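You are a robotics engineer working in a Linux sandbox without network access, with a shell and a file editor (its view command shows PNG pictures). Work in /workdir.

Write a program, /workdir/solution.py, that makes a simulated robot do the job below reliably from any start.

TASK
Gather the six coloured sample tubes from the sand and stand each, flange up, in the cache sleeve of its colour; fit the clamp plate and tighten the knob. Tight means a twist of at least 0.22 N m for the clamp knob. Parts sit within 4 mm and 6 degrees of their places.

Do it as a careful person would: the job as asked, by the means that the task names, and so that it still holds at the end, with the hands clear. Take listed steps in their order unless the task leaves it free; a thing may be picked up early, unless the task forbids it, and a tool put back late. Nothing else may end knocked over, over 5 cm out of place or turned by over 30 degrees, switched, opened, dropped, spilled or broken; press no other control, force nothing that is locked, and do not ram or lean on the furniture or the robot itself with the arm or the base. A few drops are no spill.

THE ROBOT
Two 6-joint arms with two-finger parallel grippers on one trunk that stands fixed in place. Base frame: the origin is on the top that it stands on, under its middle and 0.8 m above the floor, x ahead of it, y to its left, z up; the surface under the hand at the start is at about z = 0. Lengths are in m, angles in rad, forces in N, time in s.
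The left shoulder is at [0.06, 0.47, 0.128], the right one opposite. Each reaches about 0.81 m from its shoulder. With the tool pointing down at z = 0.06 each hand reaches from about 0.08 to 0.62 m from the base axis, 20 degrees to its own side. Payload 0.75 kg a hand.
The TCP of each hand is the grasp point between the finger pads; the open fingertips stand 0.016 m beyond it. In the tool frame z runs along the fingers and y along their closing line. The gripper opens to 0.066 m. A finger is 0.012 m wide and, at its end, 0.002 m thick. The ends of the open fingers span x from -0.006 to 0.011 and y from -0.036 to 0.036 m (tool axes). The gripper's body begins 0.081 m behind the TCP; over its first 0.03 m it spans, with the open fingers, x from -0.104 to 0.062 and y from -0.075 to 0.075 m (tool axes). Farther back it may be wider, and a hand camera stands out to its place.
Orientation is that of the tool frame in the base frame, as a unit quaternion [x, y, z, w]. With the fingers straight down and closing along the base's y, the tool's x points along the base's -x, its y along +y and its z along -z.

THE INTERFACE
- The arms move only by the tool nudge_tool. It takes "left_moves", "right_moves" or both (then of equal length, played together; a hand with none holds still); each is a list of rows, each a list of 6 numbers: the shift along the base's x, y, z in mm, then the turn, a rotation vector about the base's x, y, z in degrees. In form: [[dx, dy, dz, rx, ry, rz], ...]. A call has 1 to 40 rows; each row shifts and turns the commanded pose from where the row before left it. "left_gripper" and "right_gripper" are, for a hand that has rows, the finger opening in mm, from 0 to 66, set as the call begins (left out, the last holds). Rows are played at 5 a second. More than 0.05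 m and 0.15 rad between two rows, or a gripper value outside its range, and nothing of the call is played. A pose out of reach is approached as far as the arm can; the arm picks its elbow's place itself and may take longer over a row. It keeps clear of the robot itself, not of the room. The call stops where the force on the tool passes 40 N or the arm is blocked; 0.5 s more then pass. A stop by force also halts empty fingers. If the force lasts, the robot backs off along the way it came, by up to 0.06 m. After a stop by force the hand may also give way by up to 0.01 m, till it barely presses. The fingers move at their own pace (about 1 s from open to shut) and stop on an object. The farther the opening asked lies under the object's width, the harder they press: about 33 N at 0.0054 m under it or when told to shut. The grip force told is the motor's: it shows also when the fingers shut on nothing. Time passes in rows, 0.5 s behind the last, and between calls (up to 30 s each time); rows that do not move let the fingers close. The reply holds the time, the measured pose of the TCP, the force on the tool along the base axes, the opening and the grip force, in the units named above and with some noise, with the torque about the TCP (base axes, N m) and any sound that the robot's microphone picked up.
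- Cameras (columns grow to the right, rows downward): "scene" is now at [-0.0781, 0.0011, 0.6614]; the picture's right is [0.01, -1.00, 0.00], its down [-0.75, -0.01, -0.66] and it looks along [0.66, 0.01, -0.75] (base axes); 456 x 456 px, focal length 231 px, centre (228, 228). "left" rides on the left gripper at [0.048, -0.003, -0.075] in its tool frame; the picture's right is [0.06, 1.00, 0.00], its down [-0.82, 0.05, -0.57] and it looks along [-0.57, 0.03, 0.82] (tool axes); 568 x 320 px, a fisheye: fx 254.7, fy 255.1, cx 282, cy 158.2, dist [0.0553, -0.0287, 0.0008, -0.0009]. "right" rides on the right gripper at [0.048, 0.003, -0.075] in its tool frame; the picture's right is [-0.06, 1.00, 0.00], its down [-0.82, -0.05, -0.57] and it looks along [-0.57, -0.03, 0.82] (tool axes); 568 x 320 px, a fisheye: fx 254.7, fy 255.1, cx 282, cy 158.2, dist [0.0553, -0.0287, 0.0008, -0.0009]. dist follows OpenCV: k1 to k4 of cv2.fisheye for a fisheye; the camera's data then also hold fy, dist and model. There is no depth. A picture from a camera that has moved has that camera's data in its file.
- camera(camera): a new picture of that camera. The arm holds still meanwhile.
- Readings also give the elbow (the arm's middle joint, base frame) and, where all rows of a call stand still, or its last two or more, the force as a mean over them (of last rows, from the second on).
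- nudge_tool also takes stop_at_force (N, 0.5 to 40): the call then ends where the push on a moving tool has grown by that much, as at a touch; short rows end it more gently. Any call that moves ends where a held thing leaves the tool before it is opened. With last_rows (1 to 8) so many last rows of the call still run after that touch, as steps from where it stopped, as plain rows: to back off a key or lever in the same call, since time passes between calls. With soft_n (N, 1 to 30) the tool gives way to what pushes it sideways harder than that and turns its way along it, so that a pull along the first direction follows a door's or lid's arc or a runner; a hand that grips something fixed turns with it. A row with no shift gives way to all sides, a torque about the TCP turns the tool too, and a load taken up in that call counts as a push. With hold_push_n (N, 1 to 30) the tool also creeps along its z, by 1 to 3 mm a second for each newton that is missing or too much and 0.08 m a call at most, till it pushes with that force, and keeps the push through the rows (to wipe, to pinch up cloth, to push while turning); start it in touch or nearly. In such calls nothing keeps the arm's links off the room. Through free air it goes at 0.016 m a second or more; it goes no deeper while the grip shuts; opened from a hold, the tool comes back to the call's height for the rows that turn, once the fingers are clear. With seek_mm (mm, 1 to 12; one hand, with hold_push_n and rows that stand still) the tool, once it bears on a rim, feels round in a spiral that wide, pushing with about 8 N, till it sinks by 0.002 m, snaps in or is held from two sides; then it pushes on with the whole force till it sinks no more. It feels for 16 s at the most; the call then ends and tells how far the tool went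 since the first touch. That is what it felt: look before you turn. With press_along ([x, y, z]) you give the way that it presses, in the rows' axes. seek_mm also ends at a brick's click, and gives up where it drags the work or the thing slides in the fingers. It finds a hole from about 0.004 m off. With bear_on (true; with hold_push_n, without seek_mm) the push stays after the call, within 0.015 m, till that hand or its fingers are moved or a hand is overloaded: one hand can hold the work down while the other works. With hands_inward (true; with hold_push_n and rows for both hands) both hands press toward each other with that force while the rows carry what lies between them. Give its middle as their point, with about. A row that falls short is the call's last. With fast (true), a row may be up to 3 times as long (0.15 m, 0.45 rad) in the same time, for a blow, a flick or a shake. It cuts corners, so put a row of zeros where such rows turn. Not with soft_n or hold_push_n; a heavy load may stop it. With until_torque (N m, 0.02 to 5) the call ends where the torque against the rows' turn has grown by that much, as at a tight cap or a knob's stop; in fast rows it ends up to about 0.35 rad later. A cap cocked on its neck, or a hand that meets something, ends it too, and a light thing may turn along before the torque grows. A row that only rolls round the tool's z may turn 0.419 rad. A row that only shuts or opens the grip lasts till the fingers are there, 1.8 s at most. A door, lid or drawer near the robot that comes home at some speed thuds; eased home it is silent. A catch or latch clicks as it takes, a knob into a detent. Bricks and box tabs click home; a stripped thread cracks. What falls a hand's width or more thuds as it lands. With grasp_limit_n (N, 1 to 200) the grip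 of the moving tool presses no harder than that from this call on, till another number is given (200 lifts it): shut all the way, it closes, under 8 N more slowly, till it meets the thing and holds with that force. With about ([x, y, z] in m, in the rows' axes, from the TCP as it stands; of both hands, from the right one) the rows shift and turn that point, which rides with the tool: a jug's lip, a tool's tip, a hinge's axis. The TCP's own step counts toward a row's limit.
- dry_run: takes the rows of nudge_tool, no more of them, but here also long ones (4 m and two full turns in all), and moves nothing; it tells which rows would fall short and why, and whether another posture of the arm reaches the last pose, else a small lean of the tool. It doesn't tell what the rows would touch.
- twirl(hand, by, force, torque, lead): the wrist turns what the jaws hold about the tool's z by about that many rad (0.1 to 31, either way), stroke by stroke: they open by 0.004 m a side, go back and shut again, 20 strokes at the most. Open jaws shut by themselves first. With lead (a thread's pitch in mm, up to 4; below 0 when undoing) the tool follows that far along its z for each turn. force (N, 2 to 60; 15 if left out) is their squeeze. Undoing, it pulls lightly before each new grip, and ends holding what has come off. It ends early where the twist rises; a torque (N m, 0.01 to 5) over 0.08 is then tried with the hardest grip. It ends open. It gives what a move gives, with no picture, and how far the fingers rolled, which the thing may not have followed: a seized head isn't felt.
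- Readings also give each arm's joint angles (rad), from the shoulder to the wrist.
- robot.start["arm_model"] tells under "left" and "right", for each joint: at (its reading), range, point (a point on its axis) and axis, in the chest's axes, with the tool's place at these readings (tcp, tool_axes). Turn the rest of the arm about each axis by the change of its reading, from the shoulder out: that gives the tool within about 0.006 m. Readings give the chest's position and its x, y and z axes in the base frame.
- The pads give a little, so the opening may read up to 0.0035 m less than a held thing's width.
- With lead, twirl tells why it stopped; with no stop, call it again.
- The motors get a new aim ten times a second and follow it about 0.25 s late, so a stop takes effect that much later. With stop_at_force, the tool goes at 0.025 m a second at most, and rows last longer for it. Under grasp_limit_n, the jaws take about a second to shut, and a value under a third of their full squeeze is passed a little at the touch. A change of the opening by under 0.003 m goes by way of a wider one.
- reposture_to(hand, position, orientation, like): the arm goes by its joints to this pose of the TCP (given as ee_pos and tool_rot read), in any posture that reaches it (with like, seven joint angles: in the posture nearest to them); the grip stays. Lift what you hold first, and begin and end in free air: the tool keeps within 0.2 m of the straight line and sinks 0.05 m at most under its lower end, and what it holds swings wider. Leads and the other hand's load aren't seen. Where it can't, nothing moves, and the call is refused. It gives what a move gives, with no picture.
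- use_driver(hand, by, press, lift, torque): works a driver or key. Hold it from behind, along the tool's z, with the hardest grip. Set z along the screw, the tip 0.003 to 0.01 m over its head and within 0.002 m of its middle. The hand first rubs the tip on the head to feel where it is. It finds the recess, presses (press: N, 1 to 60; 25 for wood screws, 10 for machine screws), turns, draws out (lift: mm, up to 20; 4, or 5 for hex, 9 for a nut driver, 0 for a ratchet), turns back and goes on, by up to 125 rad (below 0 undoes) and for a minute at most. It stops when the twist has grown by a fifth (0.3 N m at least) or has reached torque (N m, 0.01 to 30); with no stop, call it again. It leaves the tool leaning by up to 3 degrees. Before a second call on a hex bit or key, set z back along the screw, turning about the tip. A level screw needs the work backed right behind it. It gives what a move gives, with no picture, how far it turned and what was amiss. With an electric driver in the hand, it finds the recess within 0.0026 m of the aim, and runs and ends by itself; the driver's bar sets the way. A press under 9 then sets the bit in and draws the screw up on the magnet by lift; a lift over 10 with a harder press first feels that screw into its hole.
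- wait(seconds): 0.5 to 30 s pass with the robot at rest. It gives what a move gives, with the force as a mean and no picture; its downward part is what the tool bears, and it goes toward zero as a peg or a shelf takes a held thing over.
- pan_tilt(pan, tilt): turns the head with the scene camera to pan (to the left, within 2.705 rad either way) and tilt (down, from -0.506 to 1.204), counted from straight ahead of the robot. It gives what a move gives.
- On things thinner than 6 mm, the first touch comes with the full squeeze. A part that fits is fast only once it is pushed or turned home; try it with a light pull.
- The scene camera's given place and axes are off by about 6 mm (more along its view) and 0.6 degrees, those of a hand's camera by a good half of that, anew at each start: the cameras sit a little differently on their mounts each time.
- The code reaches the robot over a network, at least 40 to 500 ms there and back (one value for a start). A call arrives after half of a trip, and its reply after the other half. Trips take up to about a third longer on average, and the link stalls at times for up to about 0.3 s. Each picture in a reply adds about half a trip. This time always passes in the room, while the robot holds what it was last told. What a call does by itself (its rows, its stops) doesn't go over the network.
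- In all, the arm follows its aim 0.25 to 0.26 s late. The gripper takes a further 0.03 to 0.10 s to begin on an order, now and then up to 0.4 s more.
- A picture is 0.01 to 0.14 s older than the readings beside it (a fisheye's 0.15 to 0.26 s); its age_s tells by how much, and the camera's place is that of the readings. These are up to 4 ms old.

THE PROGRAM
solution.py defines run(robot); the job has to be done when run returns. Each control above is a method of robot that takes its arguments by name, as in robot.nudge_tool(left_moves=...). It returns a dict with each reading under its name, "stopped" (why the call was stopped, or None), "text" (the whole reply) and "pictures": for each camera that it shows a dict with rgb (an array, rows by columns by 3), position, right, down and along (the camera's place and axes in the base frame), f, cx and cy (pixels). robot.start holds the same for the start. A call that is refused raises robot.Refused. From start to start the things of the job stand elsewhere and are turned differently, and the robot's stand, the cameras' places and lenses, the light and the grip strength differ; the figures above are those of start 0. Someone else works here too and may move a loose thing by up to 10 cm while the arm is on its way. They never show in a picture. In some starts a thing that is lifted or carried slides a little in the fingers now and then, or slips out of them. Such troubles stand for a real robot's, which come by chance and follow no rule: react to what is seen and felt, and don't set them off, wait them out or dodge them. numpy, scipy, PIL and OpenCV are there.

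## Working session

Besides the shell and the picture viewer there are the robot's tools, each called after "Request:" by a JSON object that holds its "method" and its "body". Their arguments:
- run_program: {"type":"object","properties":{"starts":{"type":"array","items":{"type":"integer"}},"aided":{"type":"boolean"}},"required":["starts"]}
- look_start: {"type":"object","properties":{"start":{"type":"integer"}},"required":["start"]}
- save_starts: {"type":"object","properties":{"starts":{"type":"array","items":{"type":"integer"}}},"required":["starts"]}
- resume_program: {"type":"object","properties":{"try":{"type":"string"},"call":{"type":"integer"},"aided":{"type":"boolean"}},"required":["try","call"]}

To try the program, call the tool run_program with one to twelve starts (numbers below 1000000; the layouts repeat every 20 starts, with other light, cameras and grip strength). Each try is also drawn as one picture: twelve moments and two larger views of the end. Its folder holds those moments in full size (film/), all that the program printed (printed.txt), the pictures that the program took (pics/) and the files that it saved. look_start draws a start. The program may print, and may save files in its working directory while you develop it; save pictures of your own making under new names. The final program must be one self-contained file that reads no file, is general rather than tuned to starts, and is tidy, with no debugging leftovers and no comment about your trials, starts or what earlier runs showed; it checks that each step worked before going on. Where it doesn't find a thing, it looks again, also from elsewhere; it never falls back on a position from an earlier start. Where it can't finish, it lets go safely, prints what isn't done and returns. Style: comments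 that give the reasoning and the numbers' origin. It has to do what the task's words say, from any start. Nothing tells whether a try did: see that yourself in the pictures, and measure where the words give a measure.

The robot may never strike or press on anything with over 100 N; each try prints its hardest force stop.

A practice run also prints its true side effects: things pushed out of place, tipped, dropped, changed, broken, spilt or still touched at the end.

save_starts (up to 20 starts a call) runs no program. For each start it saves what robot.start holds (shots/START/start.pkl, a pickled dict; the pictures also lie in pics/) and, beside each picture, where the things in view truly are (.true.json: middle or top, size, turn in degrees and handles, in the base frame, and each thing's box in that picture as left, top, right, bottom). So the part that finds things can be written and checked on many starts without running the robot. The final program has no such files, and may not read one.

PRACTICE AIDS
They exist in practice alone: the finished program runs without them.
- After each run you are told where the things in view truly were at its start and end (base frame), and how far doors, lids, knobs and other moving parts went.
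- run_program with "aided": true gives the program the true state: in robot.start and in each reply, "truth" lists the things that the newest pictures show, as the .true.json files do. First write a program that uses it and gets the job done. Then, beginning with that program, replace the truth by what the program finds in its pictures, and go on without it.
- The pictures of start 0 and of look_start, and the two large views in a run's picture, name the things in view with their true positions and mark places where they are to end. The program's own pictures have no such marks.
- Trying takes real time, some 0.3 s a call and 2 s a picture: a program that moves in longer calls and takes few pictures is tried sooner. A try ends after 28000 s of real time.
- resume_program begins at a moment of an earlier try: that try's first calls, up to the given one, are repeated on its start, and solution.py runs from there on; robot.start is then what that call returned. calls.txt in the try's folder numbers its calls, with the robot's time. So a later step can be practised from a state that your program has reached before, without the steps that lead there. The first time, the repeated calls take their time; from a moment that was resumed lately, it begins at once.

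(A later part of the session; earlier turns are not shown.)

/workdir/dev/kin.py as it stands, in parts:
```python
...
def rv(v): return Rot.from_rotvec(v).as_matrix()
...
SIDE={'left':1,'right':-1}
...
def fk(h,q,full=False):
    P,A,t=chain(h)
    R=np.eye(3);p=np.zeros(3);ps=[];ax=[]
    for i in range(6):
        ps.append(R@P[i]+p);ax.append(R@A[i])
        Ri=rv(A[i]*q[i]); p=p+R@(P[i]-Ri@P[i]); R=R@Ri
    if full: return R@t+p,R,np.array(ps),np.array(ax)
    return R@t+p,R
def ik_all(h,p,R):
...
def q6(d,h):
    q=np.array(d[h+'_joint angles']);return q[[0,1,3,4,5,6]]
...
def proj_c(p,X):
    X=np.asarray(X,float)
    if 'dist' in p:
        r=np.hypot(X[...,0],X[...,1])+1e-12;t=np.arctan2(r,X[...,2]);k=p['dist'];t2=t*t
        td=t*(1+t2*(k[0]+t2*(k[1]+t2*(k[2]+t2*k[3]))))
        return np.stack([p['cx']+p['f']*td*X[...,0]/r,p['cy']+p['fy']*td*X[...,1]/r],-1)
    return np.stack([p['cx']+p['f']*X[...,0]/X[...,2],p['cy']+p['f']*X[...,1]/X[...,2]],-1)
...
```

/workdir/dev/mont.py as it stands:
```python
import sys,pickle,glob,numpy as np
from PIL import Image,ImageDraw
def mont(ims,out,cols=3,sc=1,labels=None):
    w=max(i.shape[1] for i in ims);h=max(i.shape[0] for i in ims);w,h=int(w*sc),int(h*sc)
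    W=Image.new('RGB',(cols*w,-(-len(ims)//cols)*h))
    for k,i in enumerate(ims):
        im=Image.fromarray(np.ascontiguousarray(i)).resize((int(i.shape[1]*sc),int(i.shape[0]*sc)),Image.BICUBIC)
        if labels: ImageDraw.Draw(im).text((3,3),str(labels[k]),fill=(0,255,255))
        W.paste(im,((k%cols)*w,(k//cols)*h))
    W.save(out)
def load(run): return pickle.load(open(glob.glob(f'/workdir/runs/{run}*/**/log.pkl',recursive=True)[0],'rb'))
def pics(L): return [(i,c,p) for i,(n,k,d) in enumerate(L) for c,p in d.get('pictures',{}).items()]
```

Request:
{"method": "run_program", "body": {"starts": [6], "aided": true}}

```text
start 6: the program ran to its end; ended at 34 s after 16 calls; force stops 0; side effects: none; picture: runs/006_start6/film.png
truly, at the start (base frame, m): red sample tube middle [0.262, -0.039, 0.016], turned 0.0 degrees; yellow sample tube middle [0.464, -0.33, 0.016], turned 72.0 degrees; green sample tube middle [0.28, 0.184, 0.016], turned -168.0 degrees; blue sample tube middle [0.419, -0.215, 0.016], turned 84.0 degrees; orange sample tube middle [0.369, -0.079, 0.016], turned 36.0 degrees; purple sample tube middle [0.456, 0.32, 0.016], turned -66.0 degrees; clamp plate middle [0.459, 0.182, 0.054], turned -90.0 degrees; clamp knob middle [0.377, 0.102, 0.042], turned -90.0 degrees; crust crumb middle [0.307, -0.035, 0.004], turned -38.0 degrees; sample cache middle [0.45, 0.071, 0.134], turned -90.0 degrees; crust crumb middle [0.304, -0.079, 0.004], turned 0.0 degrees; crust crumb middle [0.309, 0.232, 0.004], turned 4.0 degrees; crust crumb middle [0.251, 0.197, 0.004], turned -1.0 degrees; crust crumb middle [0.338, 0.157, 0.004], turned -90.0 degrees; crust crumb middle [0.316, 0.143, 0.004], turned -83.0 degrees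; crust crumb middle [0.353, 0.21, 0.004], turned -29.0 degrees
truly, at the end (base frame, m): red sample tube middle [0.262, -0.039, 0.016], turned 0.0 degrees; yellow sample tube middle [0.464, -0.33, 0.016], turned 72.0 degrees; green sample tube middle [0.28, 0.184, 0.016], turned -168.0 degrees; blue sample tube middle [0.419, -0.215, 0.016], turned 84.0 degrees; orange sample tube middle [0.369, -0.079, 0.016], turned 36.0 degrees; purple sample tube middle [0.456, 0.32, 0.016], turned -66.0 degrees; clamp plate middle [0.459, 0.182, 0.054], turned -90.0 degrees; clamp knob middle [0.377, 0.102, 0.042], turned -90.0 degrees; crust crumb middle [0.307, -0.035, 0.004], turned -38.0 degrees; crust crumb middle [0.323, 0.041, 0.003], turned -72.0 degrees; crust crumb middle [0.304, -0.079, 0.004], turned 0.0 degrees; crust crumb middle [0.255, 0.152, 0.003], turned -69.0 degrees; crust crumb middle [0.344, 0.004, 0.003], turned -38.0 degrees; crust crumb middle [0.368, 0.052, 0.003], turned -78.0 degrees; crust crumb middle [0.316, 0.143, 0.004], turned -83.0 degrees; crust crumb middle [0.338, 0.157, 0.004], turned -90.0 degrees
1 left go [0.24 0.22 0.3 ] err [ 1.6 -2.2  1.2] [-0.3  1.3  0.1] F [3.7, -4.4, 3.2] q [0.922, -0.244, 0.0, 1.599, 0.04, 1.625, -0.117] w 0.066 None [] 2.9
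2 left go [0.2  0.14 0.24] err [ 1.3 -0.2  1.9] [ 0.2  0.9 -0.6] F [2.8, -3.2, 2.8] q [0.969, -0.487, 0.0, 2.272, 0.712, 0.572, -0.883] w 0.066 None [] 5.6
3 right go [ 0.24 -0.1   0.25] err [ 3.5 -0.6 -2.2] [-0.2  1.3 -0.8] F [3.6, 8.9, 4.3] q [1.101, 0.201, 0.0, 1.246, 0.019, 1.71, 0.07] w 0.0269 None [] 8.5
4 right go [ 0.24 -0.07  0.17] err [ 1.5 -4.3  8.3] [-0.1  1.5 -0.8] F [-0.1, 0.0, 3.3] q [1.131, 0.276, 0.0, 1.37, 0.021, 1.508, -0.602] w 0.0269 None [] 11.3
6 right go [ 0.24 -0.07  0.17] err [ 0.8 -3.   2.6] [0.1 1.2 0. ] F [2.2, 2.8, 1.5] q [1.134, 0.276, 0.0, 1.389, 0.021, 1.484, 0.171] w 0.0269 None [] 14.6
8 right go [ 0.24 -0.07  0.17] err [-0.1 -1.9  1.4] [-0.   0.2  0.2] F [2.1, 5.2, 1.5] q [1.145, 0.276, 0.0, 1.395, 0.003, 1.475, 0.965] w 0.0269 None [] 17.8
10 right go [ 0.24 -0.07  0.17] err [-0.1 -3.9 -0.3] [-0.8 -0.7  0.2] F [0.9, -1.5, -1.4] q [1.154, 0.274, 0.0, 1.401, -0.017, 1.475, 1.761] w 0.0269 None [] 21.1
12 right go [ 0.24 -0.07  0.17] err [-1.4 -5.2  3.3] [-1.9 -0.7 -0. ] F [-3.0, -8.6, -2.8] q [1.157, 0.279, 0.0, 1.382, -0.024, 1.506, 2.553] w 0.0269 None [] 24.4
14 right go [ 0.24 -0.07  0.22] err [-3.6 -1.3 -4.6] [-0.7  0.4 -0.2] F [-1.1, -1.0, -3.8] q [1.154, 0.278, 0.0, 1.243, 0.002, 1.635, 0.983] w 0.0269 None [] 29.1
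15 right go [ 0.24 -0.    0.22] err [-3.9 -1.   3.9] [-0.1  1.   0.9] F [1.6, 3.2, 3.3] q [1.068, 0.07, 0.0, 1.695, 0.557, 0.75, -0.801] w 0.0269 None [] 33.4
```

```bash
cd /workdir/dev; cat > t.py <<'EOF'
for f in ['kin','vis','geo','cal']: exec(open(f+'.py').read())
from mont import *
L=load('006')
OFF={'left':np.radians([-0.49,0.12,-0.29,0.58,1.32,8.7]),'right':np.radians([0.51,0.05,0.06,-0.93,-0.37,0.24])}
ims=[]
for i,c,pic in pics(L):
    if i==0: continue
    d=L[i-1][2];p,R=fk('left',q6(d,'left')+OFF['left']);Rc=R@MOUNT['left'][0];pc=p+R@(MOUNT['left'][1]+[-.003,.001,-.0015])
    pt,Rt=fk('right',q6(d,'right')+OFF['right'])
    o=Rt.T@(pc-pt);print(i,o)
    a,b=np.meshgrid(np.arange(-.12,.12,.0004),np.arange(-.22,.03,.0004))
    ax=0 if abs(o[1])>abs(o[0]) else 1
    if min(abs(o[0]),abs(o[1]))>.08 or abs(o[2]+.06)>.1: continue
    X=np.zeros(a.shape+(3,));X[...,ax]=a;X[...,2]=b
    uv=proj_c(pic,(X@Rt.T+pt-pc)@Rc).astype(np.float32)
    im=cv2.remap((255*(pic['rgb']/255)**.6).astype(np.uint8),uv[...,0],uv[...,1],cv2.INTER_CUBIC)
    for k in range(0,600,50):
        for j in range(0,625,50): cv2.drawMarker(im,(k,j),(255,0,0) if k==300 or j==550 else (0,255,255),cv2.MARKER_CROSS,5)
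    ims.append(im)
mont(ims,'../v/a.png',3,1)
EOF
python3 t.py
```

```text
5 [-0.3052  0.0139 -0.0741]
7 [-0.2096  0.2215 -0.0779]
9 [ 0.0055  0.303  -0.0822]
11 [ 0.2169  0.212  -0.0867]
13 [ 0.3033 -0.0042 -0.0889]
16 [-0.1812  0.0524  0.1405]
```

View /workdir/v/a.png

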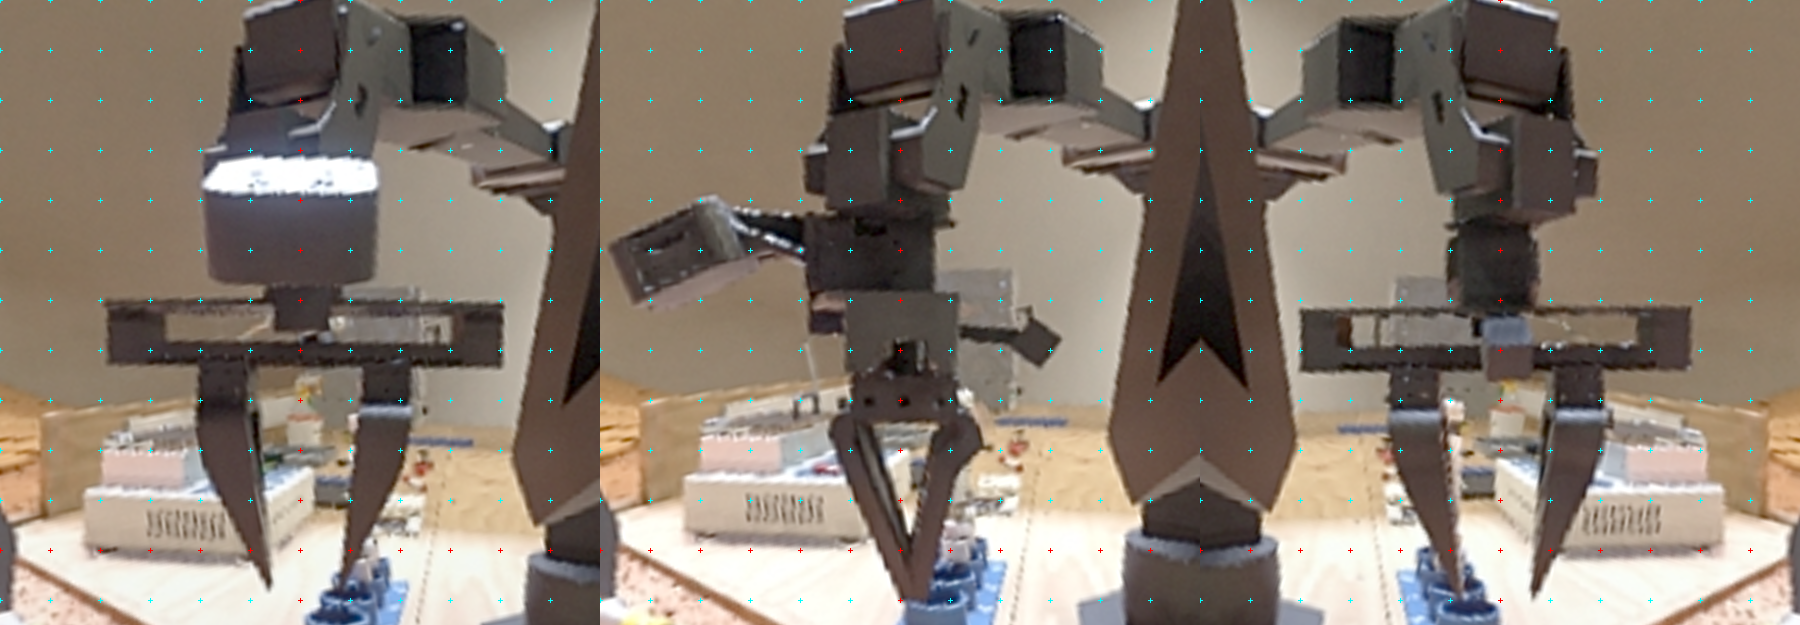

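```bash
cd /workdir/dev; cat > t.py <<'EOF'
for f in ['kin']: exec(open(f+'.py').read())
from mont import *
def grav(h,q):
    p,R,ps,ax=fk(h,q,True)
    ms=[(1,.8,(ps[1]+ps[2])/2),(2,.35,(ps[2]+ps[3])/2),(3,.4,(ps[3]+ps[4])/2),(4,.12,(ps[4]+ps[5])/2),(5,.5,p-.09*R[:,2])]
    return np.array([sum(np.cross(c-ps[j],[0,0,-9.81*m])@ax[j] for k,m,c in ms if k>=j) for j in range(6)])
L=load('003')
for h in SIDE:
  p=np.array(L[0][2][h+'_ee_pos']);R=Rot.from_quat([0,1,0,0]).as_matrix()
  for i,(n,k,d) in enumerate(L):
    if n!='nudge_tool' or h+'_moves' not in k:continue
    for r in k[h+'_moves']:
        if any(r): qa=ik_all(h,p,R)
        p=p+np.array(r[:3])/1000;R=rv(np.radians(r[3:]))@R
    q=q6(d,h);qc=ik_all(h,p,R)
    if not qc or not qa: continue
    qc=min(qc,key=lambda a:abs(a-q).sum());qa=min(qa,key=lambda a:abs(a-q).sum())
    pp,RR,ps,ax=fk(h,q,True);J=np.r_[np.cross(ax,pp-ps).T,ax.T]
    w=np.r_[d[h+'_mean force'],d[h+'_torque']]
    print(h[0],((qc-qa)*1000).round().astype(int),'e',((qc-q)*1000).round().astype(int),'tau',(J.T@w).round(2),'g',grav(h,q)[[1,2,4]].round(1))
EOF
python3 t.py
```

```text
l [ -47  -42   13    4   28 -161] e [-10 -29  38   1 -29  -8] tau [ 0.17 -0.15 -1.89  0.11 -1.17  0.04] g [ 2.9  3.1 -0. ]
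l [  22  112 -163    0   51   -1] e [  7 -19  19   3 -24   8] tau [-0.26  1.08  2.6  -0.15  1.75 -0.06] g [ 5.6  3.  -0. ]
l [  0  61 -41   0 -20   0] e [  5 -25  31   1 -35   6] tau [-0.16  1.42  3.17 -0.1   2.52 -0.06] g [ 6.4  3.  -0. ]
l [   0 -124  194    1 -187   -3] e [  2 -38  31   3 -27  -2] tau [-0.08 -0.25 -2.29  0.03 -1.5   0.  ] g [4.7 3.3 0.2]
l [   0  -27  144    6 -205   -8] e [  0 -18  18  11 -36  -9] tau [-0.02  0.39 -1.7  -0.06 -0.99 -0.05] g [3.9 3.3 0.3]
l [  0 -12   2   5 -77  -6] e [ -2 -15  14  17 -33 -12] tau [-0.61  0.31 -1.87 -0.15 -0.99 -0.04] g [3.9 3.4 0.4]
l [   0   63 -167   -3  133    4] e [  0  -7   1   2 -26   6] tau [ 0.02  0.5   2.35 -0.02  1.36 -0.03] g [4.8 3.5 0.4]
l [ 67  46 -21 -55  82 185] e [  1  -4  -1 -12 -16  20] tau [-0.85  0.37  2.3   0.26  1.44 -0.02] g [5.1 3.3 0.1]
l [   2  145 -273   27  179   40] e [  8 -26  40  -4 -35  26] tau [-1.21  1.04  2.61  0.07  2.36 -0.03] g [7.  3.1 0.1]
l [ -46  -86   90   56  -65 -166] e [ -7 -28  28   1 -32   4] tau [ 0.72 -0.19 -2.28 -0.03 -1.5   0.03] g [4.3 3.4 0.2]
l [ -75   56  -40   89   66 -213] e [ -6   4  -5  14 -17 -14] tau [ 0.89  0.52  2.38 -0.27  1.38 -0.01] g [4.6 3.3 0.2]
l [   3   73 -124  -51  104  -25] e [ -1  -4   9   6 -29 -12] tau [ 0.59  0.79  2.65 -0.07  1.75  0.09] g [5.9 3.2 0.1]
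l [  33  104 -197   -8  153  125] e [  5 -49  83   0 -59   9] tau [-0.05  0.91  2.03  0.04  2.19 -0.09] g [ 7.   2.8 -0.1]
l [   0 -131  127    0 -101   -2] e [ -2 -22  21   0 -29   1] tau [ 0.26 -0.39 -2.11  0.13 -1.35  0.02] g [3.7 3.3 0.2]
l [-55 -22  17  -7  92 -20] e [-12 -25  27   0 -22 -12] tau [ 0.16 -0.09 -2.01  0.15 -1.3   0.11] g [ 2.9  3.1 -0. ]
r [ -60  -71   51    3   21 -135] e [ -5 -16  38  -2 -39   0] tau [ 0.14 -0.11 -1.91  0.15 -1.22  0.1 ] g [ 2.8  3.1 -0. ]
r [  23  157 -256    1   99    5] e [  6 -40  83  -2 -66  14] tau [-0.17  1.27  2.31 -0.01  2.06 -0.14] g [ 6.3  2.8 -0. ]
r [   3  -78  199   -9 -236    3] e [  8 -26  30  -5 -38  15] tau [-0.33 -0.1  -2.47 -0.05 -1.81  0.04] g [5.3 3.3 0.2]
r [   4  -28  149  -22 -207   22] e [  7  -6  15  -9 -40  23] tau [-0.36  0.21 -2.19 -0.21 -1.29 -0.09] g [4.4 3.3 0.3]
r [  1 -11   3 -24 -78  19] e [  7 -12  18 -23 -41  38] tau [-0.03  0.44 -1.76 -0.08 -1.   -0.05] g [4.4 3.4 0.4]
r [  -4   68 -179   12  141  -14] e [  1   1   0  -8 -25  17] tau [0.58 0.4  2.35 0.2  1.49 0.05] g [5.3 3.5 0.4]
r [ 59  50 -32 -48  85 169] e [ -1  12 -10  -8 -17  28] tau [-0.74  0.78  2.71  0.41  1.65 -0.06] g [5.7 3.3 0.1]
r [ -43  -60   12   88   17 -163] e [ -9 -21  32  -2 -37  13] tau [ 0.75 -0.36 -2.63 -0.08 -1.9   0.07] g [4.9 3.4 0.2]
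r [ -74   47  -33  100   59 -219] e [  4   3   6  10 -30 -13] tau [ 0.75  0.63  2.47 -0.25  1.4   0.05] g [5.  3.3 0.2]
r [  -1   79 -139  -45  118  -28] e [ -1  -7  19  -3 -38  -6] tau [0.72 0.88 2.66 0.02 1.91 0.11] g [6.3 3.2 0.1]
r [ 70 -36  -6 -63  38 176] e [  8 -18  29  -5 -40  22] tau [-0.14  0.28 -1.   -0.1  -0.98 -0.1 ] g [4.2 3.3 0.2]
r [-57 -29  26  -4  62 -34] e [ -5 -32  50   0 -36   4] tau [ 0.04 -0.29 -2.11  0.14 -1.24  0.1 ] g [ 2.9  3.1 -0. ]
```

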